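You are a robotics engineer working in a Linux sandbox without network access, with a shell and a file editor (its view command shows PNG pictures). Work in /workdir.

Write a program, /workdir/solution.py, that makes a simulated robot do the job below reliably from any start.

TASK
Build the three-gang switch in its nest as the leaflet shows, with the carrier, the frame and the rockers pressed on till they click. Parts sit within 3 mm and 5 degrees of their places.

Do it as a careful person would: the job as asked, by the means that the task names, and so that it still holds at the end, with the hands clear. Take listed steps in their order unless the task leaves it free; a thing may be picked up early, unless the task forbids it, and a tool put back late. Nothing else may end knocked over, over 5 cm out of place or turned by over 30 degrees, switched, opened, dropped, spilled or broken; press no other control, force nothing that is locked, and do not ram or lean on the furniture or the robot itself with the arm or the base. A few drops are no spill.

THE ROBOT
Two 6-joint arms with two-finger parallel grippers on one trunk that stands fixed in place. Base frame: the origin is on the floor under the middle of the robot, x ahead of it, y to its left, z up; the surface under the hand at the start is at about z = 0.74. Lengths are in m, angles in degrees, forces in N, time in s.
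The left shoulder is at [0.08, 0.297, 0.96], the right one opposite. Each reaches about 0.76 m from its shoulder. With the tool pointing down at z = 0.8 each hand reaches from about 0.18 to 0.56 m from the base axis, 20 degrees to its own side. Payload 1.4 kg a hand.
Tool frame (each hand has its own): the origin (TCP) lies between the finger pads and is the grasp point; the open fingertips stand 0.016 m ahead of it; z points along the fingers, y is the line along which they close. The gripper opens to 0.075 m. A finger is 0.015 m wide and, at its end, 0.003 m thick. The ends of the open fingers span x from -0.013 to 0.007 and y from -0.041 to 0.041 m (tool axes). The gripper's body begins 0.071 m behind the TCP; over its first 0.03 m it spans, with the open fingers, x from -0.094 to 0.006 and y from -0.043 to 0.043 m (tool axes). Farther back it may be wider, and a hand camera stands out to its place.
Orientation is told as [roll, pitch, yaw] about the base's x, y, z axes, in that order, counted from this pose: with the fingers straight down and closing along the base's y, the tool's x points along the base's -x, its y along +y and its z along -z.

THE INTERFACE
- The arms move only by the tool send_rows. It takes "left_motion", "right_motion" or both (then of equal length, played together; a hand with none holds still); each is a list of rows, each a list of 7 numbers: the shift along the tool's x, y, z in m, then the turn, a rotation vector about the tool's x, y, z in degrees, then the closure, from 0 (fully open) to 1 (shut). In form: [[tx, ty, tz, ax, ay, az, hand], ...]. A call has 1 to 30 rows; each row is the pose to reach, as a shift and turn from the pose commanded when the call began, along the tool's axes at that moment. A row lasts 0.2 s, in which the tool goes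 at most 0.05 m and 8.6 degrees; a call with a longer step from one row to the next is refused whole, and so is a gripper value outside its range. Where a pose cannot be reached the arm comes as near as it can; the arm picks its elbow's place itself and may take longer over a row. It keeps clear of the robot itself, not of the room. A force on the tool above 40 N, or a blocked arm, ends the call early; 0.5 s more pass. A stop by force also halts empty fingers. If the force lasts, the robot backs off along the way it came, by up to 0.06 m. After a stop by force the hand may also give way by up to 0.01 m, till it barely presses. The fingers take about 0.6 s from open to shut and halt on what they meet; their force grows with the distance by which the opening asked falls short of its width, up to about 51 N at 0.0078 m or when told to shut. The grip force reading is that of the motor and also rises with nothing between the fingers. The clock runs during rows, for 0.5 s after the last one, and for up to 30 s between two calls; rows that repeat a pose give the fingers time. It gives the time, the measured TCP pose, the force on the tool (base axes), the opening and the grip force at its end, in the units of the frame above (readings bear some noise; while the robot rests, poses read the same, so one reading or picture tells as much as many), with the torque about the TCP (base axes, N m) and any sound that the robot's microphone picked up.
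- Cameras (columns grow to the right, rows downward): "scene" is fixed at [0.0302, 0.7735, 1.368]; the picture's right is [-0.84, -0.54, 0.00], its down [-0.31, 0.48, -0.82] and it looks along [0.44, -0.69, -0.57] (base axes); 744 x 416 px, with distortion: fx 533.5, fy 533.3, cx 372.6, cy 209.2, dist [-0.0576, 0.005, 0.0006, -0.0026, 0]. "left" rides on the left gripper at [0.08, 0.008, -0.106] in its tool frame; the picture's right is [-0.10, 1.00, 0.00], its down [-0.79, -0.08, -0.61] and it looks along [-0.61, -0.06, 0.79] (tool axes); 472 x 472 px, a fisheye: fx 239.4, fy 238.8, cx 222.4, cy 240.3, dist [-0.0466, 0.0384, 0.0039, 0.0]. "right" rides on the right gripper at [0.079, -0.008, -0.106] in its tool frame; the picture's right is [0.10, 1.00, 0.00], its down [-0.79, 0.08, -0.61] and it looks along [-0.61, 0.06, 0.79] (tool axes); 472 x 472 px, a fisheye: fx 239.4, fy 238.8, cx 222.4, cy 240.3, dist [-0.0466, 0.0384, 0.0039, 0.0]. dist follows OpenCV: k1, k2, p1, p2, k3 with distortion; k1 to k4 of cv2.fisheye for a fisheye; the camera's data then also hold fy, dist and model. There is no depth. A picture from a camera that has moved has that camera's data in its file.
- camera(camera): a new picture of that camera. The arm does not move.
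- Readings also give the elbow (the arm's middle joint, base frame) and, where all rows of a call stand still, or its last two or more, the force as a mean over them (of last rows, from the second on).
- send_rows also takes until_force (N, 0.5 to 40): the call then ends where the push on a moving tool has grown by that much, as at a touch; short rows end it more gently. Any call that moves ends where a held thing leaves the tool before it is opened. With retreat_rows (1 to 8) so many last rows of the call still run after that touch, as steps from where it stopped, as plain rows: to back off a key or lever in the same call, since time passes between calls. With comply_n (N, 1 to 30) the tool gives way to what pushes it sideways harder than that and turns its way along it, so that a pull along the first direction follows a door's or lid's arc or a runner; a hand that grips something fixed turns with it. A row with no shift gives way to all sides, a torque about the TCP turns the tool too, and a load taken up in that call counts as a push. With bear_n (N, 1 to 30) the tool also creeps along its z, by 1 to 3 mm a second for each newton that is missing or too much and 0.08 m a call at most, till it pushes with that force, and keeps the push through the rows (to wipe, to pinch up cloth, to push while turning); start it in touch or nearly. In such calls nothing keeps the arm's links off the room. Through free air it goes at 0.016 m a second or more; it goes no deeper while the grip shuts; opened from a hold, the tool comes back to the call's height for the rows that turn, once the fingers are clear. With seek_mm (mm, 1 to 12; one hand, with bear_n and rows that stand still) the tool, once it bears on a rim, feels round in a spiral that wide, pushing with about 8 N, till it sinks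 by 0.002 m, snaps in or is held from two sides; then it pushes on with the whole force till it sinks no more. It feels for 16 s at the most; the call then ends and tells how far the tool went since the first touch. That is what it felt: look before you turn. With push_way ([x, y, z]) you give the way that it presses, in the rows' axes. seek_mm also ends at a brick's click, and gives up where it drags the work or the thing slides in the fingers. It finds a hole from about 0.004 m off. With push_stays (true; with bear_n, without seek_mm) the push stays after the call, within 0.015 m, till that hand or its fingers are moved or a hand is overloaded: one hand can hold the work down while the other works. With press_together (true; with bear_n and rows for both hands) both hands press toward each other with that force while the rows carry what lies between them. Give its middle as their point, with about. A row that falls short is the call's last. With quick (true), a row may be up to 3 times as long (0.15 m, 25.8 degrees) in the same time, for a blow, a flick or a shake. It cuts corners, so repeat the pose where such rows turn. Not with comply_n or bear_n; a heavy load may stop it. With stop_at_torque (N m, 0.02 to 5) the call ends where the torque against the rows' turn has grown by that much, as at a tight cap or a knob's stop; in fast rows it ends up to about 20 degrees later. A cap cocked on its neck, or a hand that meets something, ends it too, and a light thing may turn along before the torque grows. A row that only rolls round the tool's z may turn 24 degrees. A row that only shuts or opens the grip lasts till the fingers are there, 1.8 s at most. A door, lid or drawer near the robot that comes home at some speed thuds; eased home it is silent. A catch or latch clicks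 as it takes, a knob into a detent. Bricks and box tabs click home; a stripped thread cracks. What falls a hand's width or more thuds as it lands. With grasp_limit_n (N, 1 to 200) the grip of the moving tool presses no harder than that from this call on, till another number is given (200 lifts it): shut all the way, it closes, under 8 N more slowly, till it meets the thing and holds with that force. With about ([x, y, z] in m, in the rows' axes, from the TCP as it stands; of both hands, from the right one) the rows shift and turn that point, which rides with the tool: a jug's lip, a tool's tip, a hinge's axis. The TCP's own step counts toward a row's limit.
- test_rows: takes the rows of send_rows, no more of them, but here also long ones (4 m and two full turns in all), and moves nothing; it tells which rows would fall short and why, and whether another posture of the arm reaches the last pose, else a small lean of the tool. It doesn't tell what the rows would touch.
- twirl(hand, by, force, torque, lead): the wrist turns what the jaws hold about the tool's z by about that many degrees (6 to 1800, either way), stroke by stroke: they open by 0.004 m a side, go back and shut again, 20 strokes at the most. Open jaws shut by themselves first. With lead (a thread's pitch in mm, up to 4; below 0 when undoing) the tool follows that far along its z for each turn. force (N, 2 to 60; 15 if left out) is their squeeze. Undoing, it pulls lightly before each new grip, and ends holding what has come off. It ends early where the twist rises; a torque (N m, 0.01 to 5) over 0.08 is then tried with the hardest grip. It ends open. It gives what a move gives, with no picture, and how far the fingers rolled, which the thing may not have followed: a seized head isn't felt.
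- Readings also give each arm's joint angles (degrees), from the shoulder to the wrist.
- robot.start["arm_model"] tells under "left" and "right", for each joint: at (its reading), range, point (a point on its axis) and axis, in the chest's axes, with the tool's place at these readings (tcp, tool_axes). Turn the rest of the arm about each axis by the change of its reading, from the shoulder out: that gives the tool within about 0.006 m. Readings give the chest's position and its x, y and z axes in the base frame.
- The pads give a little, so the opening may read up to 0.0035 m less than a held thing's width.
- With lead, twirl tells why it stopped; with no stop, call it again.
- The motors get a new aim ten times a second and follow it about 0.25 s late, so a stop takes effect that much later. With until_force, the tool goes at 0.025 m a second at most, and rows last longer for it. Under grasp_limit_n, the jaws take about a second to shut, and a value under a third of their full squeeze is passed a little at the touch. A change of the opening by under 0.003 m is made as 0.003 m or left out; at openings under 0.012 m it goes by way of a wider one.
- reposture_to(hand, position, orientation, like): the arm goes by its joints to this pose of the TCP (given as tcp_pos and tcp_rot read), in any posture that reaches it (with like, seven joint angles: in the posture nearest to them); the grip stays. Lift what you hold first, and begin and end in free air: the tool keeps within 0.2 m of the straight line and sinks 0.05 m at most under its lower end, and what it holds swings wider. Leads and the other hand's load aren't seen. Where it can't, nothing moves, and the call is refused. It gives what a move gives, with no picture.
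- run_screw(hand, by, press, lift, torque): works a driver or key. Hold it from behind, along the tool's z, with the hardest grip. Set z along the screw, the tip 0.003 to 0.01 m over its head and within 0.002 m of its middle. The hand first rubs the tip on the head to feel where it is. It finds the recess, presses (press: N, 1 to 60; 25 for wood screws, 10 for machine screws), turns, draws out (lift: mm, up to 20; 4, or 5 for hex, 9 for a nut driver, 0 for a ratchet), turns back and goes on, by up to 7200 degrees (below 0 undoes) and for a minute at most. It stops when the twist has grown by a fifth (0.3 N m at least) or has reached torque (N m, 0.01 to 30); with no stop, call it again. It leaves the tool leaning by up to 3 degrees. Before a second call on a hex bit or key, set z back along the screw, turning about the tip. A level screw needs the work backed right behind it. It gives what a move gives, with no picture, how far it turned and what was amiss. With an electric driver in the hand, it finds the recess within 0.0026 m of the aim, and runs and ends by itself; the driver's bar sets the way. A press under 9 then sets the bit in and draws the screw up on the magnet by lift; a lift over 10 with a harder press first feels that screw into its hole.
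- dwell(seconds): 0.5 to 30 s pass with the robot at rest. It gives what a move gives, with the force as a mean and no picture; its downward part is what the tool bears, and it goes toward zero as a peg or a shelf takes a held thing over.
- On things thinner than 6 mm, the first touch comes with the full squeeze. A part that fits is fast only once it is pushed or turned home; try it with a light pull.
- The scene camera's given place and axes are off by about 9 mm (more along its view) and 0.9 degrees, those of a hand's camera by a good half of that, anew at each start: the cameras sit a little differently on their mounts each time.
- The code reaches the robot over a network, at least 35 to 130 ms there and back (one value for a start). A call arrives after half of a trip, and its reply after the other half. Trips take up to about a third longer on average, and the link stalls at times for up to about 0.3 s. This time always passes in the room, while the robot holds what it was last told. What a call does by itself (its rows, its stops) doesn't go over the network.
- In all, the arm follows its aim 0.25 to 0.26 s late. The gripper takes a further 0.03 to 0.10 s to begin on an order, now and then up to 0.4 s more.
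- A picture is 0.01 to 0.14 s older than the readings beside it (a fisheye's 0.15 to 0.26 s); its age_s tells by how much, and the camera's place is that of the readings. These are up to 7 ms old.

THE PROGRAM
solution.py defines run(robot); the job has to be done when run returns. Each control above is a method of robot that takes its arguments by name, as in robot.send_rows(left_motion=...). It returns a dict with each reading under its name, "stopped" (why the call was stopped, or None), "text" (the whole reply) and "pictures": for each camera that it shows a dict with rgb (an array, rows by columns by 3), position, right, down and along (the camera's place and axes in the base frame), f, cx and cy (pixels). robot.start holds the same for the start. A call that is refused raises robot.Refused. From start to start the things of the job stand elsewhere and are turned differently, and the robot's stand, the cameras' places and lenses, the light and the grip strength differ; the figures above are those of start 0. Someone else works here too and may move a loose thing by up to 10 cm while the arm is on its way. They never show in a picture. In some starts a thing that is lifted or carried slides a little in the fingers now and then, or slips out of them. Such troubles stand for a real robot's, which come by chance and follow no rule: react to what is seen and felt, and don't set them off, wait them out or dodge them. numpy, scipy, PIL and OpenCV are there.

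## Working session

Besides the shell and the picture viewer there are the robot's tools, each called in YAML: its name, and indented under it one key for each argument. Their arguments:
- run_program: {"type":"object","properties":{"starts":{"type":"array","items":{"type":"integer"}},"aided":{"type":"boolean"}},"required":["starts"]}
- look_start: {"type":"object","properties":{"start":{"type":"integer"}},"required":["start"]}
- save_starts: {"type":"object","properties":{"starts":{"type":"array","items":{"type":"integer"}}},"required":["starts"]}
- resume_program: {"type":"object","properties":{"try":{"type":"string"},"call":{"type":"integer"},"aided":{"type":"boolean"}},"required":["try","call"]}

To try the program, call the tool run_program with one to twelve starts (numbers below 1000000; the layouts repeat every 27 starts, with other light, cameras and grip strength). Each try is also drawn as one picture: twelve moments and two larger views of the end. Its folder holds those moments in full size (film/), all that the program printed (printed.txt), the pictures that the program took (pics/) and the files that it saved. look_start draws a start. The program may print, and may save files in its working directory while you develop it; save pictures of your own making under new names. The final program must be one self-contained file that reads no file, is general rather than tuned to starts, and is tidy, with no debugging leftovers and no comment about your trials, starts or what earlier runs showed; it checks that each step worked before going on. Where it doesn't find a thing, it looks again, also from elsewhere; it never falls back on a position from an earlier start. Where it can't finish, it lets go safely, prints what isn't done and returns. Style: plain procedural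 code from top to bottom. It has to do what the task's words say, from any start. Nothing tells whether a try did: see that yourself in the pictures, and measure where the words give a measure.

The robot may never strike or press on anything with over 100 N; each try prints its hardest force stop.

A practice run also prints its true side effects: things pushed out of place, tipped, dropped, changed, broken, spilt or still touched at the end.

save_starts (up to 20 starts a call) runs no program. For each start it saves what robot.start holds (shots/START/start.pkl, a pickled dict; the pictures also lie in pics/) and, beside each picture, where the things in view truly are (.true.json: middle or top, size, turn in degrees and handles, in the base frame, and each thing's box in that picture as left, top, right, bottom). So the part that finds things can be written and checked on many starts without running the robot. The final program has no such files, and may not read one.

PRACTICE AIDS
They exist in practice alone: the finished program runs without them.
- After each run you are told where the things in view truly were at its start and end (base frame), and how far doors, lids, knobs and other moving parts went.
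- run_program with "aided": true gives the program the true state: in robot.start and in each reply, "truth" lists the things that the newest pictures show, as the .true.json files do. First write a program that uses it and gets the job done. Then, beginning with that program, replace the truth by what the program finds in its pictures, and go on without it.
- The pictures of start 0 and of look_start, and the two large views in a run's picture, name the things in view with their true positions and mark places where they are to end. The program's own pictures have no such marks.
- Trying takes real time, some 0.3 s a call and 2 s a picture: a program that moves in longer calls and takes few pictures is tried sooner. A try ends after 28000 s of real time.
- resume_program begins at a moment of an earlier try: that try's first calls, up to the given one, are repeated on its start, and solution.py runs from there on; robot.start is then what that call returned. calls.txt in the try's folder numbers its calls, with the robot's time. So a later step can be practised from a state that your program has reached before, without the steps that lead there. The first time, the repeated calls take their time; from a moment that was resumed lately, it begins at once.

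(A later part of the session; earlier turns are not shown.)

```bash
cd /workdir; cat lib3.py
```

```text
from lib2 import *

# ---------------------------------------------------------------- where the parts go
# seats: in the nest's frame. depth: how far a part sinks once it meets its rim. lead: the outline that meets
# the rim, and its height on the part. press: for a part that clicks, the fingers' opening to press it. All in mm.

FITS = {
    "bar": dict(seats=[(0, 17.95, -10)], depth=9.5, lead=(72, 9, 0.5)),
    "contact": dict(seats=[(x, 0.4, -10) for x in GANGS], depth=9.5, lead=(12, 20.4, 0.5)),
    "terminal": dict(seats=[(x, -17.35, -10) for x in GANGS], depth=9.5, lead=(14, 10, 0.5)),
    "lamp": dict(seats=[(44.45, 0.25, -10)], depth=9.5, lead=(8, 14, 0.5)),
    "carrier": dict(seats=[(0, 0, -4)], depth=4, lead=(104.6, 52.6, 0), press=35),
    "toggle": dict(seats=[(x, 0, -4) for x in GANGS], depth=5.8, lead=(19, 15, 12)),
    "frame": dict(seats=[(0, 0, 10.2)], depth=3.8, lead=(109.5, 57.5, 0), press=56),
    "rocker": dict(seats=[(x, 0, 15.8) for x in GANGS], depth=6.2, lead=(24.4, 20.4, 0), press=14),
}
# Where a part may be gripped: a box of it, and the axes along which the fingers may close on that.
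HOLDS = {
    "bar": [((0, 0, 1.6, 18, 12, 9), "yz"), ((0, 0, 1.6, 18, 72, 9), "x")] + [((x, 0, 1.6, 18, 12, 9), "y") for x in (-30, 30)],
    "contact": [((0, 0, 2, 18, 12, 13), "xy")],
    "terminal": [((0, 0, 1.5, 18, 14, 10), "xy")],
    "lamp": [((0, 0, 0.5, 16.5, 8, 14), "xy")],
    "carrier": [((0, 0, 0, 18, 109, 57), "y")],
    "toggle": [((0, 0, 17.4, 26, 24, 20), "xy")],
    "frame": [((0, 0, 3.4, 9, 118, 71.7), "y")] + [((0, y, 3.4, 9, 91, 12.95), "y") for y in (-29.375, 29.375)]
    + [((x, 0, 3.4, 9, 13.5, 45.8), "x") for x in (-52.25, 52.25)],
    "rocker": [((0, 0, 6, 12, 28.7, 44), "x"), ((0, 0, 0, 12, 29, 44), "y")],
}
# Openings into which the fingertips may hook.
HOOKS = {"carrier": [(x, 0, 12) for x in (-PITCH, PITCH)], "frame": [(x, y, 3.5) for x in (-33, 33) for y in (-10, 10)]}
LARGE = ("carrier", "frame")
UNFIT = {("contact", "y"): 4, ("bar", "x"): 6, ("bar", "z"): np.inf}
TIP, LOWER_TIP = np.array([0, 0, 0.016]), np.array([0.007, 0, 0.016])


def seat_of(kind, number):
    return shift(*np.array(FITS[kind]["seats"][number]) * MM)


# ---------------------------------------------------------------- room for the hand

@functools.cache
def hand_points():
    """Points all over the shut hand, how they move as it opens, and the room that each should keep."""
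    z, share, outside, side = np.meshgrid(np.r_[16:-4:-2.5, -4:-63:-6], np.linspace(0, 1, 5), (0, 1), (-1, 1))
    back, thick = np.interp(-z, [-16, 6, 51], [-8, -26, -97]), np.interp(-z, [-16, 6, 45], [3, 6.5, 22])
    fingers = np.stack([7 + share * (back - 7), side * outside * (thick + share * (3 - thick)), z], -1).reshape(-1, 3)
    body = list(itertools.product((-97, -45, 7), (-43, 0, 43), (-60, -100)))
    points = np.vstack([fingers * MM, np.array(body) * MM, CAMERA_BOX])
    ways = np.zeros_like(points)
    ways[:side.size, 1] = side.ravel() / 2
    return points, ways, np.clip(0.06 * (TIP[2] - points[:, 2]) - 0.5 * MM, 0, 2.5 * MM)


def clearance(poses, gaps, things):
    """For each tool pose, the least distance of the hand from the things, each a pose and its boxes."""
    points, ways, keep = hand_points()
    points = (points + ways * np.reshape(gaps, (-1, 1, 1))) @ poses[:, :3, :3].swapaxes(1, 2) + poses[:, None, :3, 3]
    distance = np.full(points.shape[:2], 0.02)
    low = np.nonzero(points[..., 2] < TABLE + 0.07)
    for T, boxes in things:
        local = apply(inv(T), points[low])
        near = ((local > boxes.min((0, 1)) - 0.01) & (local < boxes.max((0, 1)) + 0.01)).all(1)
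        at, local = (low[0][near], low[1][near]), local[near, None]
        distance[at] = np.minimum(distance[at], np.maximum(boxes[:, 0] - local, local - boxes[:, 1]).max(2).min(1))
    return (distance - keep).min(1)


def headroom(poses, gaps):
    """For each tool pose, the height of the hand's lowest point above the table."""
    points = np.vstack([np.array([(7, 3, 16), (-8, 3, 16), (-99, 24, -49)]) * MM, CAMERA_BOX])
    points[:, 1] = np.abs(points[:, 1])
    up = poses[..., 2, :3] * [1, 0, 1] - np.abs(poses[..., 2, :3]) * [0, 1, 0]
    return (up @ points.T).min(-1) + up[..., 1] * gaps / 2 + poses[..., 2, 3] - TABLE


def assembly(nest):
    return [(nest, NEST_BOXES)] + [(nest @ seat_of(kind, number), HULLS[kind]) for kind, number in S.built]


def without(parts, part):
    return [other for other in parts if other is not part]


def obstacles(part=None):
    return assembly(S.nest) + [(other.pose, HULLS[other.kind]) for other in without(S.loose + S.fixtures, part)]


def strain(hand, poses):
    """How awkward the tool poses are for the arm; endless where it does not reach."""
    q, spare = inverse(hand, poses)
    margin = np.degrees(np.minimum(q - JOINT_LOW, JOINT_HIGH - q)).min(-1)
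    room = body_room(poses)
    cost = 4 * MM / np.maximum(spare - 3 * MM, MM) + 3 / (np.abs(margin) + 2) + 4 * np.maximum(0, 1 - room / 0.018)
    return np.where((spare > 5 * MM) & (margin > 0) & (room > -5 * MM), cost, np.inf)


def tilt_of(poses):
    return np.degrees(np.arctan2(-poses[..., 2, 0], -poses[..., 2, 2]))


# ---------------------------------------------------------------- grips

@functools.cache
def grips_of(kind):
    """Tool poses in the part's frame, the widths that they grip, how poor a hold each gives, and how unfit for seating it is."""
    tools = np.array([aimed((0, 0, 0), 0, pitch) @ shift(*-TIP) for pitch in range(-177, 180, 3)])
    found = []
    for box, axes in HOLDS[kind]:
        low, high = spans([box])[0]
        for axis, flip in itertools.product(axes, FLIPS):
            face = shift(*(low + high) / 2) @ {"x": turn("z", 90), "y": np.eye(4), "z": turn("x", 90)}[axis] @ flip
            long, wide, tall = np.abs(face[:3, :3].T @ (high - low))
            spots = np.mgrid[(MM - long) / 2:long / 2:MM, 0:1, (MM - tall) / 2:tall / 2:MM].reshape(3, -1).T
            along = np.linspace(-1, 1, 7 + 2 * int(long / 0.025)) * (long / 2 + 2 * MM)
            for u, v in itertools.product(along, np.arange(tall / 2 - 1.5 * MM, -tall / 2 - 4 * MM, -1.5 * MM)):
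                x, _, behind = np.moveaxis((spots - (u, 0, v)) @ tools[:, :3, :3] * [1, 1, -1], -1, 0)
                touched = (behind > 0) & (behind < 0.025) & (x < 7 * MM) & (x > -7 * MM - 0.8 * behind)
                area = touched.sum(1) + 1e-9
                deep, middle = (touched * behind).sum(1) / area, apply(face, touched @ spots / area[:, None])
                cost = (45 / np.minimum(area, 110) + 2.5 * MM / np.clip(deep, MM, 4 * MM) + deep / 0.02
                        + norm(middle[:, :2], axis=1) / 0.03 + 4 * (wide > OPEN - 0.01))
                unfit = UNFIT.get((kind, axis), 0) + (middle[:, :2] @ face[:2, 0] / 0.01) ** 2
                good = (area > 22) & (deep > 1.5 * MM)
                found.append((face @ shift(u, 0, v) @ tools[good], np.full(good.sum(), wide), cost[good], unfit[good]))
    poses, widths, costs, unfit = (np.concatenate(column) for column in zip(*found))
    return SimpleNamespace(poses=poses, widths=widths, costs=costs, unfit=unfit)


def tightness(room):
    return np.where(room > 0.5 * MM, (1.5 * MM / np.maximum(room, 0.5 * MM)) ** 2, np.inf)


def cheapest(costs, extra):
    """The least cost, with what extra adds to it for some indices, and its index."""
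    order, best = np.argsort(costs), (np.inf, None)
    for first in range(0, min(np.isfinite(costs).sum(), 6000), 150):
        batch = order[first:first + 150]
        if costs[batch[0]] + 0.1 > best[0]:
            break
        totals = costs[batch] + extra(batch)
        best = min(best, (totals.min(), batch[totals.argmin()]), key=lambda found: found[0])
    return best


def opening(widths, skew=0):
    return np.minimum(widths + 0.011 + 0.03 * abs(np.sin(np.radians(skew))), OPEN)


def lying_costs(kind, T):
    """For each grip, how near the hand comes to the table with the part at T."""
    grips = grips_of(kind)
    return tightness(headroom(T @ grips.poses, opening(grips.widths)))


def skewed(part, skew):
    """The part's pose once fingers that close askew have turned it."""
    centre = centre_of(part.kind, part.pose)
    return shift(*centre) @ turn("z", skew) @ shift(*-centre) @ part.pose


def taking(hand, part, skew=0):
    """The costs of all grips on a loose part: those quickly known, and a function for the rest."""
    grips, T = grips_of(part.kind), skewed(part, skew)
    tools, things = T @ grips.poses, obstacles(part) + [(part.pose, HULLS[part.kind])]

    def extra(some):
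        gaps = opening(grips.widths[some], skew)
        room = np.minimum(clearance(tools[some], gaps, things), clearance(shift(z=0.012) @ tools[some], gaps, things))
        shut, low = (clearance(shift(z=z) @ tools[some], grips.widths[some] + 0.004, [(T, HULLS[part.kind])]) for z in (0, -5 * MM))
        return tightness(room) + np.where(shut > 0, np.maximum(0, -low / MM), np.inf)

    steep = np.maximum(0, np.abs(tilt_of(tools) - 10) - 25) / 25
    stretched = np.maximum(0, 10 * MM - inverse(hand, tools)[1]) / (2 * MM)
    straddles = norm((tools[:, :3, 3] + tools[:, :3, 2] * 0.012 - centre_of(part.kind, T))[:, :2], axis=1) * abs(skew) < 0.25
    level = np.where((np.abs(tools[:, 2, 1]) < 0.5) & straddles & (grips.widths < OPEN - 0.01 * bool(skew)), 0, np.inf)
    failed = sum(1.5 * ((grips.poses[:, :3, :3] * plan_grip[:3, :3]).sum((1, 2)) > 2.93)
                 for plan_hand, kind, plan_grip in S.failed if (plan_hand, kind) == (hand, part.kind))
    awkward = strain(hand, tools) + steep + stretched + abs(skew) / 10
    return grips.costs + lying_costs(part.kind, T) + awkward + level + failed, extra


def seating(hand, kind, seat):
    """The same for putting the part on its seat."""
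    grips = grips_of(kind)
    tools = seat @ shift(z=0.35 * FITS[kind]["depth"] * MM) @ grips.poses
    things, tilts = obstacles(), tilt_of(tools)
    # The bar is hard to place along its length when the camera looks at it nearly end on.
    slanted = ((tilts - 12) / 17) ** 2 + (kind == "bar") * np.clip(0.7 * (tilts - 25), 0, 4)
    costs = 2 * strain(hand, tools) + slanted + tightness(headroom(tools, grips.widths))
    return costs + grips.unfit, lambda some: tightness(np.minimum(clearance(tools[some], grips.widths[some] - 0.002, things),
                                                                  clearance(tools[some], grips.widths[some] + 0.005, things)))


# ---------------------------------------------------------------- plans
# A plan names a part, a hand and its way: to the "seat", to a place on the "mat", there "off" another thing, or a "drag" nearer.

NO_PLAN = SimpleNamespace(cost=np.inf)
SKEWS = (0, 8, -8, 15, -15, 21, -21, 28, -28, 36, -36)


def better(*plans):
    return min(plans, key=lambda plan: plan.cost)


def direct_plan(part, number):
    """The best way to put the part on its seat with one grip."""
    best = NO_PLAN
    for skew, hand in itertools.product(SKEWS, HANDS):
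        if best.cost < 3 + abs(skew) / 10:
            break
        first, first_extra = taking(hand, part, skew)
        for flip in FLIPS if first.min() < best.cost else ():
            seat = seat_of(part.kind, number) @ flip
            then, then_extra = seating(hand, part.kind, S.nest @ seat)
            cost, grip = cheapest(np.where(first + then < best.cost, first + then, np.inf),
                                  lambda some: first_extra(some) + then_extra(some))
            best = better(best, SimpleNamespace(cost=cost, part=part, hand=hand, grip=grip, skew=skew, seat=seat, way="seat"))
    return best


def resting_costs(kind, rest):
    """For each grip, how well the hand can use it on the part when that lies like this."""
    level = np.abs((rest @ grips_of(kind).poses)[:, 2, 1]) < 0.5
    return np.where(level, lying_costs(kind, shift(z=TABLE) @ rest), np.inf)


@functools.cache
def layings(kind, index):
    """The slants, as poses in the part's frame, from which it falls into this way of lying; each with the costs of all grips."""
    rest, slants = rests_of(kind)[index], [(0, np.eye(4))]
    points = apply(rest, corners(HULLS[kind]).reshape(-1, 3))
    weight, foot = centre_of(kind, rest), points[points[:, 2] < 0.1 * MM]
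    for (axis, across), side in itertools.product((("x", 1), ("y", 0)), (-1, 1)) if kind not in LARGE + ("toggle",) else ():
        tipping = np.degrees(np.arctan2(np.abs(foot[:, across] - weight[across]).min(), weight[2]))
        slant = turn(axis, side * min(0.55 * tipping, 30))
        slants.append((0.7, inv(rest) @ shift(z=-apply(slant, points)[:, 2].min()) @ slant @ rest))
    found = []
    for (cost, slant), flip in itertools.product(slants, FLIPS[:1 + (index > 0)]):
        T = rest @ slant @ flip
        steep = np.maximum(0, np.abs(tilt_of(T @ grips_of(kind).poses) - 10) - 30) / 15
        found.append((slant @ flip, cost + steep ** 2 + resting_costs(kind, T) / 2 + 9 * (kind == "toggle" and index == 0)))
    return found


def next_grips(kind, number, now):
    """For this way of lying and the more upright ones, each hand's best grip to go on: to the seat, or more upright still."""
    found, rests = {}, rests_of(kind)
    for index, rest in sorted(enumerate(rests), key=lambda entry: -entry[1][2, 2]):
        if rest is now or rest[2, 2] > now[2, 2] + 0.1:
            usable = grips_of(kind).costs + resting_costs(kind, rest)
            rightings = [usable + costs + 5 + min(options)[0] for other, options in found.items()
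                         if rests[other][2, 2] > rest[2, 2] + 0.1 for _, costs in layings(kind, other)]
            found[index] = []
            for hand in HANDS:
                seatings = [seating(hand, kind, S.nest @ seat_of(kind, number) @ flip) for flip in FLIPS]
                options = [cheapest(costs + usable, extra) for costs, extra in seatings] + [(c.min(), c.argmin()) for c in rightings]
                cost, grip = min(options, key=lambda option: option[0])
                found[index].append((cost, hand, grip))
    return found


def distances(T, boxes, points):
    """How far each point is from the boxes at the pose T."""
    local = apply(inv(T), points)[:, None]
    return norm(np.maximum(0, np.maximum(boxes[:, 0] - local, local - boxes[:, 1])), axis=2).min(1)


def free_places(part, rest):
    """Poses on free mat, and what each costs for its lack of room and its distance from the nest."""
    spots, room = S.places[::10, ::10].reshape(-1, 3) * [1, 1, 0] + [0, 0, TABLE], S.room[::10, ::10].ravel()
    for T, boxes in obstacles(part):
        room = np.minimum(room, distances(T, boxes, spots + [0, 0, 0.01]))
    room = room - norm(size_of(part.kind)) / 2
    good = (room > 0.015) & (spots[:, 0] > 0.3) & (spots[:, 0] < 0.6) & (np.abs(spots[:, 1]) < 0.48)
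    centred = shift(*-centre_of(part.kind, rest)[:2]) @ rest
    places = np.tile([turn("z", yaw) @ centred for yaw in range(0, 360, 15)], (good.sum(), 1, 1))
    places[:, :3, 3] += np.repeat(spots[good], 24, axis=0)
    return places, np.repeat(0.02 / np.minimum(room, 0.05)[good] + norm(spots - S.nest[:3, 3], axis=1)[good], 24)


def place_for(part, rest, users):
    """The cheapest free place at which all these hands, tool poses and widths can be used: its cost and pose."""
    places, costs = free_places(part, rest)
    things = obstacles(part)
    for hand, tool, _ in users:
        costs = costs + strain(hand, places @ tool) + 0.004 / np.maximum(inverse(hand, places @ tool)[1], MM)
    cost, index = cheapest(costs, lambda some: sum(
        tightness(clearance(places[some] @ tool, opening(wide), things) / 4) for _, tool, wide in users))
    return cost, None if index is None else places[index]


def staging_plan(part, number, way="mat"):
    """The best way to lay the part down so that it can go on from there."""
    best, kind, now, grips = NO_PLAN, part.kind, rest_of(part), grips_of(part.kind)
    choices = []
    for index, options in next_grips(kind, number, now).items():
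        rest = rests_of(kind)[index]
        choices += [(cost + costs + 3 * (rest is not now), rest, slant, (hand, grips.poses[grip], grips.widths[grip]))
                    for cost, hand, grip in options if np.isfinite(cost)
                    for slant, costs in layings(kind, index)[:1 + (index > 0) if rest is now else None]]
    for skew, hand in itertools.product(SKEWS, HANDS):
        first, first_extra = taking(hand, part, skew)
        for then, rest, slant, next_user in sorted(choices, key=lambda choice: (first + choice[0]).min()):
            cost, grip = cheapest(np.where(first + then + 1.3 < best.cost, first + then, np.inf), first_extra)
            if cost + 1.3 < best.cost:
                more, place = place_for(part, rest, [(hand, slant @ grips.poses[grip], grips.widths[grip]), next_user])
                if cost + more < best.cost:
                    best = SimpleNamespace(cost=cost + more, part=part, hand=hand, grip=grip, skew=skew, place=place @ slant, way=way)
    return best


def dragged(T, hook, pull):
    """The poses through which a flat part slides when a point of it is pulled along."""
    poses = [T]
    for _ in range(7):
        at = apply(poses[-1], hook)
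        lever = (at - poses[-1][:3, 3])[:2]
        spin = (lever[0] * pull[1] - lever[1] * pull[0]) / 7 / (0.04 ** 2 + lever @ lever)
        poses.append(shift(*at + pull / 7) @ turn("z", np.degrees(spin)) @ shift(*-at) @ poses[-1])
    return poses


def drag_plan(part, number):
    """The best way to pull a far part nearer with the fingertips in one of its openings; they get steeper as they come."""
    best, things, hand = NO_PLAN, obstacles(part), min(HANDS, key=lambda hand: norm(part.pose[:3, 3] - arm_base(hand)))
    rim = MODELS[part.kind].points[::5]
    for hook, veer in itertools.product(np.array(HOOKS.get(part.kind, ())) * MM, range(-60, 61, 15)):
        at = apply(part.pose, hook)
        out = at - arm_base(hand)
        if norm(out[:2]) < 0.52 or part.pose[2, 2] < 0.998:
            continue
        heading = np.degrees(np.arctan2(out[1], out[0]))
        pull = apply(turn("z", heading + veer), [-0.075, 0, 0])
        tools = np.array([aimed(at + pull * share, heading, tilt) @ shift(*-LOWER_TIP)
                          for share in np.linspace(0, 1, 7) for tilt in range(21, 58, 2)])
        costs = strain(hand, tools) + tightness(headroom(tools, 0)) + tightness(clearance(tools, 0, things) / 2) + tilt_of(tools) / 50
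        costs, places = costs.reshape(7, -1), dragged(part.pose, hook, pull)
        swept = np.vstack([apply(T, rim) for T in places[1:]])
        cost = costs.min(1).max() + abs(veer) / 120 + sum(0.7 * inside(apply(inv(T), swept), boxes, margin).any()
                                                          for T, boxes in things for margin in (0, 0.004, 0.01))
        path = inv(part.pose) @ tools.reshape(7, -1, 4, 4)[range(7), costs.argmin(1)]
        best = better(best, SimpleNamespace(cost=cost, part=part, hand=hand, path=path, gap=0, place=places[-1], way="drag"))
    if np.isfinite(best.cost):
        now, part.pose = part.pose, best.place
        best.cost, part.pose = best.cost + min(direct_plan(part, number).cost, 8), now
    return best


def fetch_plan(part):
    """The best way to draw a part that offers no proper grip to a handier place, caught anyhow between the fingers."""
    best, things, centre = NO_PLAN, obstacles(part), centre_of(part.kind, part.pose)
    points = apply(part.pose, MODELS[part.kind].points)
    for hand, heading in itertools.product(HANDS, range(-90, 91, 6)):
        ground = shift(*centre[:2], TABLE) @ turn("z", heading)
        along, across, _ = apply(inv(ground), points).T
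        middle, gap = (across.max() + across.min()) / 2, np.ptp(across) + 0.014
        tilts, shorts = np.mgrid[0:58:3, 0:-along.min() / MM:2].reshape(2, -1)
        tools = np.array([ground @ aimed(((tilt / 10 - short) * MM, middle, (3 + tilt / 10) * MM), 0, tilt) @ shift(*-TIP)
                          for tilt, short in zip(tilts, shorts)])
        tools[:, 2, 3] += np.maximum(0, 2.5 * MM - headroom(tools, gap))
        costs = strain(hand, tools) + tightness(clearance(tools, gap, things)) + gap / 0.005 + shorts / 3
        tool = tools[costs.argmin()]
        for way in range(0, 360, 30) if np.isfinite(costs.min()) and gap < OPEN else ():
            pull = apply(turn("z", way), [0.1, 0, 0])
            path = np.array([shift(*pull * share) @ tool for share in np.linspace(0, 1, 8)])
            swept = np.vstack([points[::5] + pull * share for share in np.linspace(0.1, 1, 10)])
            cost = (costs.min() + strain(hand, path[-1]) + abs(norm((centre + pull - arm_base(hand))[:2]) - 0.42) / 0.05
                    + 12 * (clearance(path, gap, things).min() < 0)
                    + sum(inside(apply(inv(T), swept), boxes, margin).any() for T, boxes in things for margin in (0, 0.01, 0.02)))
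            best = better(best, SimpleNamespace(cost=cost, part=part, hand=hand, path=inv(part.pose) @ path,
                                                gap=gap, place=shift(*pull) @ part.pose, way="drag"))
    return best


def plan_for(part, number):
    direct = direct_plan(part, number)
    if direct.cost < 6:
        return direct
    detour = better(drag_plan(part, number), staging_plan(part, number))
    plan = detour if detour.cost + 2.5 * S.detours < direct.cost else direct
    return plan if np.isfinite(plan.cost) else fetch_plan(part)
```

```bash
cd /workdir; sed -n 1,330p lib4.py
```

```text
from lib3 import *

# ---------------------------------------------------------------- pushing with soft joints

STIFFNESS = np.array([80, 80, 80, 10, 10, 10.0])
NONE, DOWNWARD = np.zeros(3), np.array([0, 0, -1.0])


def pushing(hand, T, force, at, shake):
    """The motor pose with which the tool, truly at T, presses with this force at that point."""
    q = inverse(hand, motor_pose(hand, T))[0]
    back = inv(forward(hand, q))
    torques = [(apply(forward(hand, q + step) @ back, at) - at) @ force / 1e-5 for step in np.eye(6) * 1e-5]
    return forward(hand, q - S.droop[hand] + torques / STIFFNESS + STICKING * shake)


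def stroke(hand, stages, shake=0.6):
    """Go through stages, each the rows that it takes, a tool pose, a force and the point where that acts."""
    rows = []
    for (_, A, force_a, at_a), (count, B, force_b, at_b) in zip(stages, stages[1:]):
        for share in np.arange(1, count + 1) / count:
            rows.append(pushing(hand, blend(A, B, share), force_a + share * (force_b - force_a), at_a + share * (at_b - at_a),
                                shake * (-1) ** len(rows)))
    return play(hand, rows)


def rise(hand, height):
    """Straight up from where the tool is."""
    T = where(hand)
    return play(hand, [motor_pose(hand, drawn_in(hand, shift(z=z) @ T)) for z in height * np.array([0, 0.1, 0.25, 0.45, 0.7, 1])])


def use(hand):
    """Get the other arm out of the way."""
    if S.working not in (hand, None):
        park(S.working, OPEN)
    S.working = hand


# ---------------------------------------------------------------- taking and laying down

def hand_for(at):
    return "left" if at[1] + 0.08 * SIDE.get(S.working, 0) > 0 else "right"


def look_at(hand, at, distance, aside=0, least_tilt=0):
    """A picture of a place from nearby, as steep as the arm's reach allows and, if it can, from aside."""
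    use(hand)
    out = at - arm_base(hand)
    for share, tilt in itertools.product((1, 0.5, 0), range(least_tilt, 60, 4)):
        T = lifted(viewpoint(hand, at, np.degrees(np.arctan2(out[1], out[0])) + share * aside, tilt, distance, 12), SAFE - 0.012)
        if reachable(hand, T):
            break
    travel(hand, T, OPEN)
    return look(hand)


def note_neighbours(pic, part, moved):
    """Place the things around a part anew from the picture in which it seemed to have moved by so much."""
    for other in without(S.loose + S.fixtures, part):
        if norm((other.pose - part.pose)[:2, 3]) < 0.06 + norm(size_of(other.kind) + size_of(part.kind)) / 2:
            T, score = max((refit(pic, other.kind, shift(*share * moved[:2]) @ other.pose, off=0.012) for share in (0, 1)),
                           key=lambda found: found[1])
            if score > 0.62 and (other.kind != part.kind or norm((T - part.pose)[:2, 3]) > 0.012):
                other.pose = T


def still_there(hand, part):
    """Look at a loose part from nearby, twice if it may have toppled, and note how it lies now."""
    at, distance = centre_of(part.kind, part.pose), 0.155 + norm(size_of(part.kind)) / 2
    pics = [look_at(hand, at, distance)]
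    found = recognise(pics, part.kind, at, 0.02, True)
    if found.score < 0.62 or not part.upright:
        pics.append(look_at(hand, at, distance - 0.02, 50 * SIDE[hand] * np.sign(at[1] * SIDE[hand] - 0.3), 25))
        found = recognise(pics, part.kind, at, 0.02, False, rest_of(part))
    note("close", part.kind, "%.2f" % found.score, r1(at[:2], 3), "up %.1f" % found.pose[2, 2], r1(centre_of(part.kind, found.pose) - at, 3), part=(part.kind, found.pose))
    leaning = propped(pics, part) if found.score < 0.56 and part.kind not in LARGE else None
    part.leans = bool(leaning and leaning.score > 0.85)
    found = leaning if part.leans else found
    if found.score < 0.52:
        return False
    part.pose, part.upright = found.pose, found.upright
    note_neighbours(pics[0], part, centre_of(part.kind, part.pose) - at)
    return True


def between_pads(held, grip):
    """The pose nearest to held that the pads allow: the grip's, but slid and turned in their plane."""
    slid = held @ grip
    x, _, z = apply(slid, TIP)
    return shift(x, 0, z) @ turn("y", np.degrees(np.arctan2(slid[0, 2], slid[2, 2]))) @ shift(*-TIP) @ inv(grip)


def fit_held(pic, kind, held, spread, reaches=(2, 1.5, 1, 1, 0.7, 0.7)):
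    """Fit the part in the hand; spread counts about and along level axes at the fingertips."""
    down = pic["pose"][2, :3] @ S.mount[pic["hand"]][:3, :3].T * -1
    frame = shift(*TIP) @ turn("y", np.degrees(np.arctan2(down[0], down[2])))
    views = [(pic, S.mount[pic["hand"]], MODELS[kind], covered_in(pic))]
    held, edges = fit_edges(views, frame, spread, reaches, inv(frame) @ held)
    return (edges + shape_score(pic, kind, pic["pose"] @ inv(S.mount[pic["hand"]]) @ held)) / 2, held


def best_fit(fits):
    return max(fits, key=lambda fit: fit[0])


def roomy_gap(tool, gaps, things):
    """The first of the openings that leaves the hand room at this pose, or about as much as any of them does."""
    gaps = np.minimum(gaps, OPEN)
    tools = np.tile(tool, (len(gaps), 1, 1))
    room = np.minimum(clearance(tools, gaps, things), headroom(tools, gaps))
    return gaps[np.argmax(room >= min(room.max() - 0.4 * MM, 2.5 * MM))]


def note_grip(hand, kind, expected, reach):
    """Fit the part between the shut fingers while it still stands on its support."""
    pic, along = look(hand), where(hand)[:3, :3].T @ np.cross(where(hand)[:3, 1], DOWNWARD)
    _, held = best_fit(fit_held(pic, kind, shift(*along * slide * MM) @ expected, (0.25, 0.3, 0.25, 1.5, 0.5, 0.5))
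                       for slide in range(-reach, reach + 1, 3))
    note("shut %.2f" % _, tw(held @ inv(expected)), part=(kind, where(hand) @ held))
    S.held = SimpleNamespace(kind=kind, pose=held, width=width(hand), corners=corners(HULLS[kind]).reshape(-1, 3),
                             taken_from=where(hand) @ held)
    S.held.edges = cross_edges(pic, held)


def hover(hand, part, tool, gap):
    """Bring the hand over a loose part, with the tool's pose given in the part's frame, and find the part from there."""
    use(hand)
    for _ in range(2):
        if not travel(hand, shift(z=0.026) @ part.pose @ tool, gap, ease=True):
            return False
        pic, before = look(hand), part.pose
        T, score = refit(pic, part.kind, before, height_doubt=0.5)
        if score < 0.65:
            T, score = max((T, score), refit(pic, part.kind, before, off=0.022), key=lambda found: found[1])
        note("pre %.2f" % score, tw(inv(part.pose) @ T), part=(part.kind, T))
        if score < 0.5:
            return False
        part.pose, part.upright = T, False
        if norm((T - before)[:3, 3]) < 0.012:
            break
    return True


def drag(plan):
    """Hook the shut fingertips into a part, or shut them around it, and pull it over the mat."""
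    hand, part, slide = plan.hand, plan.part, plan.place @ inv(plan.part.pose)
    level = part.pose[2, 3]
    if not hover(hand, part, plan.path[0], min(plan.gap + 0.008, OPEN)):
        return
    tool = part.pose @ plan.path[0]
    at, above_it = apply(tool, LOWER_TIP), shift(z=0.012) @ tool
    if reachable(hand, tool, 4 * MM) and settle(hand, above_it, (2 * MM, 2 * MM, 4 * MM), plan.gap, plan.gap, np.zeros(3)):
        if plan.gap:
            settle(hand, tool, 2 * MM, plan.gap, plan.gap, np.zeros(3))
            play(hand, [S.command[hand]] * 3, 0)
        else:
            stroke(hand, [(0, above_it, NONE, at), (6, tool, DOWNWARD, at)])
        note("caught %.1f" % (width(hand) / MM), r1((where(hand) - tool)[:3, 3] / MM))
        stroke(hand, [(4, T, DOWNWARD, apply(T, LOWER_TIP)) for T in part.pose @ plan.path])
        play(hand, [S.command[hand]] * 3, plan.gap)
        note("dragged", r1((where(hand) - tool)[:3, 3] / MM), force_of(hand))
        part.pose = slide @ part.pose
    part.pose[2, 3] = level
    rise(hand, 0.04)


def reachable_skew(plan, gap):
    """The skew nearest to the planned one at which the hand has reach and room for the part as it lies now, or None."""
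    for more in (0, 3, -3, 6, -6, 9, -9, 12, -12):
        tool = skewed(plan.part, plan.skew + more) @ grips_of(plan.part.kind).poses[plan.grip]
        if reachable(plan.hand, tool, 4 * MM) and (not more or clearance(tool[None], gap, obstacles(plan.part))[0] > 0):
            return plan.skew + more
    return None


def take(plan):
    """Grip a loose part and lift it. Returns whether it is in the hand."""
    hand, part, kind = plan.hand, plan.part, plan.part.kind
    grip, wide = grips_of(kind).poses[plan.grip], grips_of(kind).widths[plan.grip]
    gap = roomy_gap(skewed(part, plan.skew) @ grip, opening(wide, plan.skew) + np.arange(12, -1, -3) * MM, obstacles(part))
    if plan.way == "off":
        use(hand)
        travel(hand, shift(z=0.026) @ skewed(part, plan.skew) @ grip, gap, ease=True)
    elif not hover(hand, part, inv(part.pose) @ skewed(part, plan.skew) @ grip, gap):
        return False
    skew = reachable_skew(plan, gap)
    note("skew", skew) if skew != plan.skew else None
    if skew is None:
        return False
    goal, tight = skewed(part, skew) @ grip, np.clip((gap - wide) / 6, 0.7 * MM, 2.5 * MM)
    # At full reach the arm may spring upwards and a part that gets away is lost: take a deeper hold, and keep any hold.
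    far = at_full_reach(hand, goal)
    goal = shift(z=-np.clip(headroom(goal, gap) - 8 * MM, 0, 3 * MM * far)) @ goal
    lead, narrow = np.zeros(3), gap if plan.way == "off" else min(gap, max(opening(wide, skew) - 4 * MM, wide + 7 * MM))
    if (settle(hand, shift(z=0.018) @ goal, (tight, tight, 4 * MM), gap, gap, lead)
            and settle(hand, goal, 1.4 * MM, gap, narrow, lead)):
        before = where(hand)
        play(hand, [S.command[hand]] * 3, 0)
        jump = (where(hand) - before)[:3, 3]
        note("off", r1((before - goal)[:3, 3] / MM), "jump", r1(jump / MM), "w %.1f" % ((width(hand) - wide) / MM))
        as_planned = -3.8 * MM < width(hand) - wide < (0.03 if skew else 1.5 * MM)
        if as_planned or width(hand) > 2 * MM and (far or plan.way == "off"):
            now = shift(*jump[:2] / 2, max(jump[2], 0) / 2) @ skewed(part, skew)
            note_grip(hand, kind, between_pads(inv(where(hand)) @ now, grip), 12 if abs(skew) > 6 else 3)
            S.held.awry = not as_planned or far and apply(inv(S.held.pose) - grip, LOWER_TIP)[2] < -4.5 * MM
            note("AWRY") if S.held.awry else None
            S.loose, S.doubted = without(S.loose, part), []
            rise(hand, 0.035)
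            return holding(hand)
        S.doubted += [rest_of(part)] * (width(hand) > 2 * MM)
        play(hand, [S.command[hand]], gap)
    rise(hand, 0.04)
    return False


def holding(hand):
    """Whether the part is still between the fingers."""
    if S.held and width(hand) < S.held.width - 2.5 * MM:
        note("DROPPED", S.held.kind, r1(where(hand)[:3, 3], 3))
        S.held = None
    return S.held is not None


def cross_edges(pic, held):
    """The share of the held part's edges that run from finger to finger and show where they should."""
    model = MODELS[S.held.kind]
    model = picked(model, np.abs(model.ways @ held[1, :3]) > 0.9)
    _, _, _, weights, worth = match_edges(pic, inv(S.mount[pic["hand"]]) @ held, model, 0.8, covered_in(pic))
    return weights.sum() / (worth.sum() + 1e-9)


def follow_large(pic):
    """A large part shows its whole pose in every picture."""
    kind, sight = S.held.kind, centre_of(S.held.kind, S.held.pose) - S.mount[pic["hand"]][:3, 3]
    guesses = [shift(*sight * share) @ shift(*TIP) @ turn("y", pitch) @ shift(*-TIP) @ S.held.pose
               for share, pitch in itertools.product((-0.025, 0, 0.025), (-8, -4, 0, 4, 8))]
    _, held = best_fit(fit_held(pic, kind, T, (2, 2, 2, 3, 3, 3), (4, 3, 2, 1.5, 1, 1, 0.7, 0.7)) for T in guesses)
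    note("held %.2f" % _, tw(inv(S.held.pose) @ held))
    S.held.pose = held


def follow(pic):
    """Follow the held part if it has slid or turned between the pads."""
    if S.held.kind in LARGE:
        return follow_large(pic)
    kind, now = S.held.kind, cross_edges(pic, S.held.pose)
    moved = [shift(*TIP) @ shift(z=slide * MM) @ turn("y", pitch) @ shift(*-TIP) @ S.held.pose
             for slide, pitch in itertools.product((-3, 0, 3, 6), (-8, 0, 8))]
    _, held = best_fit(fit_held(pic, kind, T, (0.2, 4, 0.2, 0.7, 0.4, 1.5)) for T in moved)
    slid = now < 0.5 * S.held.edges and cross_edges(pic, held) > now + 0.25
    note("held %.2f %.2f %.2f" % (S.held.edges, now, cross_edges(pic, held)), tw(inv(shift(*TIP)) @ held @ inv(S.held.pose) @ shift(*TIP)), "SLID" * bool(slid))
    if slid:
        S.held.pose, S.held.edges = held, cross_edges(pic, held)


def let_go(hand, tool):
    """Open the fingers, as far as there is room with the tool at this pose, and rise."""
    play(hand, [reading(hand)] * 2)
    gaps = S.held.width + np.array([20, 16, 13, 11, 9, 7.5, 6]) * MM
    play(hand, [S.command[hand]] * 3, roomy_gap(shift(z=2 * MM) @ tool, gaps, obstacles()))
    note("gap +%.0f" % ((S.gap[hand] - S.held.width) / MM))
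    S.held = None
    rise(hand, 0.035)


def lay_down(hand, T):
    """Put the held part on the table at T or, if the hand does not get there, where it came from."""
    for T in (T, S.held.taken_from):
        if travel(hand, shift(z=0.012) @ T @ inv(S.held.pose), ease=True) or not holding(hand):
            break
    if not holding(hand):
        return
    follow(look(hand))
    kind, tool, at = S.held.kind, T @ inv(S.held.pose), centre_of(S.held.kind, T)
    stroke(hand, [(0, shift(z=0.012) @ tool, NONE, at), (8, tool, NONE, at), (6, shift(z=-2 * MM) @ tool, DOWNWARD, at)])
    miss = where(hand) @ S.held.pose - T
    note("laid", tw(inv(T) @ where(hand) @ S.held.pose))
    let_go(hand, tool)
    S.loose.insert(0, SimpleNamespace(kind=kind, pose=shift(*miss[:2, 3]) @ T, upright=False))


# ---------------------------------------------------------------- putting parts on their seats

def placed(model, T):
    return SimpleNamespace(**dict(vars(model), points=model.points + T[:3, 3], boxes=model.boxes + T[:3, 3]))


def nest_model():
    return joined([EMPTY_NEST] + [placed(MODELS[kind], seat_of(kind, number)) for kind, number in S.built])


def nest_seen(pic, kind=None, T=None):
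    """The nest's pose as this picture shows it, perhaps with a part at T in the way. Notes in the picture whether it does."""
    covered = covered_in(pic).astype(np.uint8)
    for box in corners(HULLS[kind] + [[-1.5 * MM], [1.5 * MM]]) if kind else ():
        fill(covered, pic, inv(pic["pose"]) @ T, box)
    nest, score = fit_nest(pic, inv(pic["pose"]) @ S.nest, nest_model(), 12, covered > 0)
    note("nest %.2f" % score, nest=pic["pose"] @ nest)
    pic["shows_nest"] = score > 0.4
    return pic["pose"] @ nest if pic["shows_nest"] else S.nest


def seat_seen(pic, seat):
    """The seat's true pose as this picture shows it."""
    return nest_seen(pic, S.held.kind, where(pic["hand"]) @ S.held.pose) @ seat


def miss_of(hand, seat):
    """The held part's pose in the frame of its seat."""
    miss = inv(seat) @ where(hand) @ S.held.pose
    note("miss", tw(miss), part=(S.held.kind, seat @ miss))
    return miss


def feel_in(hand, seat, landed):
    """Bear on the rim with the held part, circle and rock it till its chamfers take it in, and sink it."""
    fit, grip = FITS[S.held.kind], inv(S.held.pose)
    length, depth, height = np.array(fit["lead"]) * MM
    rim = seat @ shift(z=(fit["depth"] - 1) * MM + height)
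    # A peg leads with its low edge, a cap trails it.
    rock_x, rock_y = np.minimum(np.degrees(0.8 * MM / np.array([depth, length])), 3) * (-1 if "press" in fit else 1)
    push = 3 if S.held.kind in LARGE else 2.2

    def stage(rows, z, down, x=0.0, y=0.0):
        T = rim @ turn("y", rock_y * x) @ turn("x", -rock_x * y) @ shift(z=z * MM - height)
        return rows, T @ grip, seat[:3, :3] @ [push * x, push * y, -down], rim[:3, 3]

    stages = [stage(0, 0, 4)] if landed else [stage(0, 5, 0), stage(4, 0, 0), stage(3, 0, 4)]
    if not landed:
```

```bash
cd /workdir; sed -n 331,612p lib4.py
```

```text
        move(hand, stages[0][1])
    for k in range(18):
        share = min(1, (k + 1) / 4, (18 - k) / 8)
        stages.append(stage(1, 0, 4, share * np.cos(k * np.pi / 3), share * np.sin(k * np.pi / 3)))
    return stroke(hand, stages + [stage(4, 1 - fit["depth"], 4)])


def shove_along(hand, T):
    """Push the held bar to and fro about the pose T, so that an end which has stayed on the rim drops in."""
    tool, way, at = T @ inv(S.held.pose), T[:3, 0], T[:3, 3]
    stages = [(3, shift(*3 * MM * share * way) @ tool, 3 * (share * way + DOWNWARD), at)
              for share in (0, 1, 1, -1, -1, 0.6, -0.6, 0)]
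    stroke(hand, stages + [(4, shift(z=-2 * MM) @ tool, 4 * DOWNWARD, at)])


def raise_along_sight(hand, height):
    """Take the held part to be higher than was thought, at a place that looks the same to the camera."""
    sight = (centre_of(S.held.kind, S.held.pose) - S.mount[hand][:3, 3]) * [1, 0, 1]
    S.held.pose = shift(*sight * height / min(where(hand)[2, :3] @ sight, -0.5 * norm(sight))) @ S.held.pose
    note("anchored %.1f" % (height / MM))


def work_in(hand, seat, lead):
    """Land the held part on its rim and work it in, mending the aim by sight. Returns whether it is in.

    lead is how far beside the seat the landing is aimed; it is improved in place.
    """
    kind, anchored, last = S.held.kind, False, None
    depth, pic = FITS[kind]["depth"] * MM, look(hand)
    follow(pic)
    aim = seat_seen(pic, seat) @ shift(*lead)
    for step in range(4):
        smooth = feel_in(hand, aim, step > 0)
        if not holding(hand):
            break
        pic = look(hand)
        seen = seat_seen(pic, seat)
        miss = miss_of(hand, seen)
        off, sunk = norm(miss[:2, 3]), depth - miss[2, 3]
        if kind in LARGE:
            follow_large(pic)
            now = miss_of(hand, seen)
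            is_in = norm(now[:2, 3]) + 0.05 * abs(now[1, 0]) < (1.3 + 0.15 * step) * MM and now[2, 3] < depth
        else:
            is_in = (off < 3.5 * MM and sunk > (0.36 if step and not anchored else 0.5) * depth
                     or off < 7 * MM and sunk > 6.5 * MM and "press" not in FITS[kind])
        if is_in:
            if kind == "bar":
                shove_along(hand, aim @ shift(*-miss[:2, 3], max(miss[2, 3], 0)))
            return True
        if not smooth or sunk < -5 * MM or off > 8 * MM:
            lead -= miss[:2, 3] * min(0.5, 2.5 * MM / off)
            break
        if step and off > 2.5 * MM and norm((miss - last)[:2, 3]) < 0.4 * off:
            lead -= 0.7 * miss[:2, 3]
            break
        # The rim's height is known, which tells how far off along the line of sight the part was judged.
        too_low = sunk - np.interp(off, (1.2 * MM, 3 * MM), (0.6 * MM, -0.3 * MM))
        if not anchored and kind not in LARGE and off < 5 * MM and (too_low < -MM or step and abs(too_low) > 0.8 * MM):
            raise_along_sight(hand, np.clip(0.85 * too_low, -3 * MM, 3 * MM))
            anchored = True
        aim, last = aim @ shift(*-miss[:2, 3]) @ turn("z", -yaw_of(miss) * (kind in LARGE)), miss
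    return False


def put_on(hand, seat):
    """Work the held part onto its seat, given in the nest's frame. Returns whether it is on."""
    lead = np.zeros(2)
    for _ in range(4):
        tool = S.nest @ seat @ inv(S.held.pose)
        if not reachable(hand, tool, 0):
            break
        there = travel(hand, shift(z=FITS[S.held.kind]["depth"] * MM + 0.013) @ tool, ease=True)
        if there and holding(hand) and work_in(hand, seat, lead):
            return True
        rise(hand, 0.015)
        if not holding(hand):
            break
    return False


def bear_down(hand, T, at, most):
    """Come down on a point and press it ever harder, till something clicks."""
    clicks, stages = S.clicks, [(0, shift(z=0.005) @ T, NONE, at), (4, T, NONE, at), (3, T, 4 * DOWNWARD, at)]
    move(hand, stages[0][1])
    stroke(hand, stages)
    for push in range(8, most + 1, 4):
        stages.append((4, T, push * DOWNWARD, at))
        done = stroke(hand, stages[-2:], 0.4)
        note("press", push, force_of(hand), tw(inv(T) @ where(hand)), sound())
        if not done:
            return
        if S.clicks > clicks:
            break
    stroke(hand, [stages[-1], (6, T, NONE, at)], 0)


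def press_home(kind, number, force):
    """Press a part that lies on its seat with the fingertips."""
    top = seat_of(kind, number) @ shift(z=size_of(kind)[2] + 2 * MM)
    tools = [top @ flip @ aimed((0, 0, 0), 0, tilt) @ shift(*-LOWER_TIP) for flip in FLIPS for tilt in range(6, 48, 3)]
    hand, T = min(itertools.product(HANDS, tools), key=lambda way: strain(way[0], S.nest @ way[1]) + abs(tilt_of(way[1])) / 15)
    use(hand)
    travel(hand, shift(z=0.015) @ S.nest @ T, FITS[kind].get("press", 2) * MM, ease=True)
    nest = nest_seen(look(hand), kind, S.nest @ seat_of(kind, number))
    bear_down(hand, nest @ T, (nest @ top)[:3, 3], force)
    rise(hand, 0.035)


@functools.cache
def skin_of(kind):
    """Points on the part's faces, away from their edges."""
    points = []
    for (low, high), axis, side in itertools.product(MODELS[kind].boxes, range(3), (-1, 1)):
        middle, half = (low + high) / 2, (high - low) / 2
        steps = [np.linspace(-1, 1, 1 + int(size / (1.5 * MM))) * max(size - 1.5 * MM, 0) for size in half]
        steps[axis] = [side * (half[axis] + 0.1 * MM)]
        points += list(middle + np.array(list(itertools.product(*steps))))
    return np.array(points)[::1 + len(points) // 1500]


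def among_assembly(kind, T):
    """The part's model with all that may hide it when it is at T in the nest's frame."""
    boxes = [apply(inv(T) @ P, corners(boxes)) for P, boxes in assembly(np.eye(4))]
    boxes = [np.stack([points.min(1), points.max(1)], 1) for points in boxes]
    return SimpleNamespace(**dict(vars(MODELS[kind]), boxes=np.vstack([MODELS[kind].boxes] + boxes)))


def registered(pic, kind=None, T=None):
    """The picture with its pose taken from the nest's edges, perhaps with a part at T in the way."""
    seen = nest_seen(pic, kind, T)
    return dict(pic, pose=S.nest @ inv(seen) @ pic["pose"])


def nest_views(hand, kind=None, T=None):
    """Close pictures of the whole nest from two sides."""
    use(hand)
    pics = []
    for heading in (0, -80):
        for tilt in range(20, 50, 3):
            goal = lifted(viewpoint(hand, S.nest[:3, 3], heading * SIDE[hand], tilt, 0.18, 11), SAFE - 0.012)
            if reachable(hand, goal):
                break
        travel(hand, goal, OPEN)
        pics.append(registered(look(hand), kind, T))
    return pics


def height_in(pics, kind, seat):
    """How high the part stands over its seat in these pictures; endless if it is not there."""
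    fits = []
    for T in (shift(z=height * MM) @ seat for height in range(-1, 12, 2)):
        views = [(pic, pic["pose"], among_assembly(kind, T), covered_in(pic)) for pic in pics]
        fits.append(fit_edges(views, S.nest @ T, (0.7, 0.7, 0.7, 0.3, 0.3, 1), (1.5, 1, 1, 0.7, 0.7))[::-1])
    edges, T = best_fit(fits)
    boxes = among_assembly(kind, inv(S.nest) @ T).boxes
    red, blue, _ = chroma(np.vstack([colours_at(pic, T, skin_of(kind), boxes) for pic in pics]))
    warm = np.sum(red - blue > 0.35) / (len(red) + 1)
    note("after", r1([fit[0] for fit in fits], 2), "warm %.2f" % warm, tw(inv(S.nest @ seat) @ T))
    return (inv(S.nest @ seat) @ T)[2, 3] if edges > 0.52 and (warm > 0.35 or kind in ("carrier", "toggle", "rocker")) else np.inf


def height_over_seat(kind, number):
    """Look at the seat from three sides to tell how high the part stands over it. Also returns the nest's views."""
    seat = seat_of(kind, number)
    near = registered(look(S.working), kind, S.nest @ seat)
    views = nest_views(S.working, kind, S.nest @ seat)
    return height_in([pic for pic in [near] + views if pic["shows_nest"]] or views, kind, seat), views


# ---------------------------------------------------------------- parts that have fallen onto other things

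def depths(eye, ways, T, boxes):
    """How far along each ray the nearest of the boxes at the pose T lies; endless if none does."""
    eye, ways = apply(inv(T), eye), (ways @ T[:3, :3] + 1e-10)[:, None]
    a, b = (boxes[:, 0] - eye) / ways, (boxes[:, 1] - eye) / ways
    enters, leaves = np.minimum(a, b).max(2), np.maximum(a, b).min(2)
    return np.where(enters < leaves, enters, np.inf).min(1)


def patch_with_rays(pic, at, half, count):
    """A cut-out with its eye, its rays, and how far along each of them the assembly or the table lies."""
    patch = patch_around(pic, at, half, count)
    u, v = np.meshgrid(*[(np.arange(count) - (count - 1) / 2) / patch.focal] * 2)
    patch.eye, patch.ways = patch.view[:3, 3], np.dstack([u, v, np.ones_like(u)]).reshape(-1, 3) @ patch.view[:3, :3].T
    patch.far = np.min([depths(patch.eye, patch.ways, T, boxes) for T, boxes in assembly(S.nest)]
                       + [(TABLE - patch.eye[2]) / np.minimum(patch.ways[:, 2], -0.1)], 0)
    return patch


def changes(pic, before):
    """A cut-out of the nest in which all that differs from an earlier picture is marked."""
    patch = patch_with_rays(pic, S.nest[:3, 3], 0.125, 280)
    pixels = project(before, apply(inv(before["pose"]), patch.eye + patch.ways * patch.far[:, None])).reshape(*patch.valid.shape, 2)
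    old, new = (np.dstack(chroma(rgb)) for rgb in (cv2.remap(balanced(before), np.float32(pixels), None, cv2.INTER_LINEAR), patch.rgb))
    # Shadows darken a little, so darkening has to be strong to count.
    more = np.maximum((new - cv2.dilate(old, np.ones((3, 3)))) / [0.1, 0.1, 0.22],
                      (cv2.erode(old, np.ones((3, 3))) - new) / [0.1, 0.1, 0.5])
    patch.valid &= in_view(before, pixels) & ~lookup(covered_in(before), pixels)
    for other in S.loose + S.fixtures:
        patch.valid &= shadow(patch, other.pose, HULLS[other.kind] + [[-4 * MM], [4 * MM]]) < 0.5
    solid_there = np.maximum(not_mat(patch.rgb), above(-new[..., 2], 0.6, 0.1))
    patch.marked = cv2.medianBlur(np.float32(above(more.max(2), 1, 0.3) * solid_there * patch.valid), 3)
    return patch


def support_gap(points, things):
    """How far each point is from the table and the things."""
    return np.min([points[:, 2] - TABLE] + [distances(T, boxes, points) for T, boxes in things], 0)


def most_marked(patches, points, radius):
    """The point around which most is marked in all cut-outs."""
    amount = np.ones(len(points))
    for patch in patches:
        sight = apply(inv(patch.view), points)
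        pixels = sight[:, :2] / sight[:, 2:] * patch.focal + (patch.count - 1) / 2
        amount *= 0.1 + lookup(cv2.GaussianBlur(patch.marked, (0, 0), radius / 2 / 0.0009), pixels)
    return points[amount.argmax()]


def agreement(kind, T, samples):
    """How well the part at T, as far as the assembly does not hide it, covers just what is marked."""
    both, either = 0, 0.1 * sum(len(marked) for *_, marked in samples) / 4
    for eye, ways, far, marked in samples:
        shows = depths(eye, ways, T, MODELS[kind].boxes) < far
        both, either = both + 2 * marked[shows].sum(), either + marked.sum() + shows.sum()
    return both / either


def tumbled(kind, pics, patches, points, things):
    """The part near one of the points, in whatever pose on the things it fits the marks best; with a score for how sure that is."""
    radius, samples, dice = norm(size_of(kind)) / 2, [], np.random.default_rng(0)
    at = most_marked(patches, points[support_gap(points, things) < radius], radius)
    for patch in patches:
        aside = norm(np.cross(patch.ways, at - patch.eye), axis=1) / norm(patch.ways, axis=1)
        near = dice.permutation(np.nonzero(patch.valid.ravel() & (aside < 1.2 * radius + 0.005))[0])[:1200]
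        samples.append((patch.eye, patch.ways[near], patch.far[near], patch.marked.ravel()[near]))
    if sum(marked.sum() / (len(marked) + 1) for *_, marked in samples) < 0.08:
        return SimpleNamespace(score=0)
    tries = [shift(*at) @ turn("z", yaw) @ pose(rest[:3, :3]) @ shift(*-middle_of(kind))
             for rest in rests_of(kind) for yaw in yaw_of(S.nest) + np.arange(0, 180 if abs(rest[2, 2]) > 0.99 else 360, 22.5)]
    tries = [(agreement(kind, T, samples), T) for T in tries]
    for keep, count, reach in ((40, 20, 0.004), (20, 50, 0.0025), (8, 120, 0.0012), (4, 150, 0.0006)):
        tries = sorted(tries, key=lambda found: -found[0])[:keep]
        for k, _ in itertools.product(range(len(tries)), range(count)):
            centre = shift(*centre_of(kind, tries[k][1]))
            T = centre @ twist(dice.normal(size=6) * reach / np.repeat([radius, 1.5], 3)) @ inv(centre) @ tries[k][1]
            tries[k] = best_fit([tries[k], (agreement(kind, T, samples), T)])
    fits = []
    for _, T in tries:
        level = shift(*centre_of(kind, T))
        views = [(pic, pic["pose"], among_assembly(kind, inv(S.nest) @ T), covered_in(pic)) for pic in pics]
        T, edges = fit_edges(views, level, (4, 4, 4, 1, 1, 1), (2, 1.5, 1, 1, 0.7), inv(level) @ T)
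        fits.append((agreement(kind, T, samples) + 0.3 * edges + 0.05 * sum(dots_score(pic, kind, T) for pic in pics), T))
    score, T = best_fit(fits)
    score *= support_gap(apply(T, skin_of(kind)), things).min() < 0.006
    note("FOUND", kind, r1([fit[0] for fit in fits], 2), r1(centre_of(kind, T), 3), "up %.2f" % T[2, 2], part=(kind, T))
    return SimpleNamespace(kind=kind, pose=T, score=score, upright=False)


def astray(kind):
    """The part that has come to lie on the nest since that was last seen in order."""
    pics = nest_views(S.in_order[0]["hand"])
    points = apply(S.nest, np.mgrid[-90:91:3, -60:61:3, -21:46:3].reshape(3, -1).T * MM)
    return tumbled(kind, pics, [changes(pic, before) for pic, before in zip(pics, S.in_order)], points, assembly(S.nest))


def propped(pics, part):
    """A loose part that may lean on another thing or lie on it: it is what suits its colour better than that thing's."""
    at = centre_of(part.kind, part.pose)
    if min(distances(T, boxes, [at])[0] for T, boxes in obstacles(part)) > norm(size_of(part.kind)) / 2 + 0.01:
        return SimpleNamespace(score=0)
    patches = [patch_with_rays(pic, at, 0.09, 200) for pic in pics]
    for patch in patches:
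        own = showing(patch, part.kind)[1]
        for other in without(S.loose + S.fixtures, part):
            there = shadow(patch, other.pose, HULLS[other.kind] + [[-5 * MM], [5 * MM]]) > 0.5
            own = own * ~(there & (likeness(other.kind, patch.rgb) >= own))
        patch.marked = cv2.morphologyEx(np.float32(above(own, 0.1, 0.04)), cv2.MORPH_CLOSE, np.ones((5, 5)))
    points = np.mgrid[-24:25:2, -24:25:2, 4:41:2].reshape(3, -1).T * MM + [*at[:2], TABLE]
    return tumbled(part.kind, pics, patches, points, obstacles(part))
```

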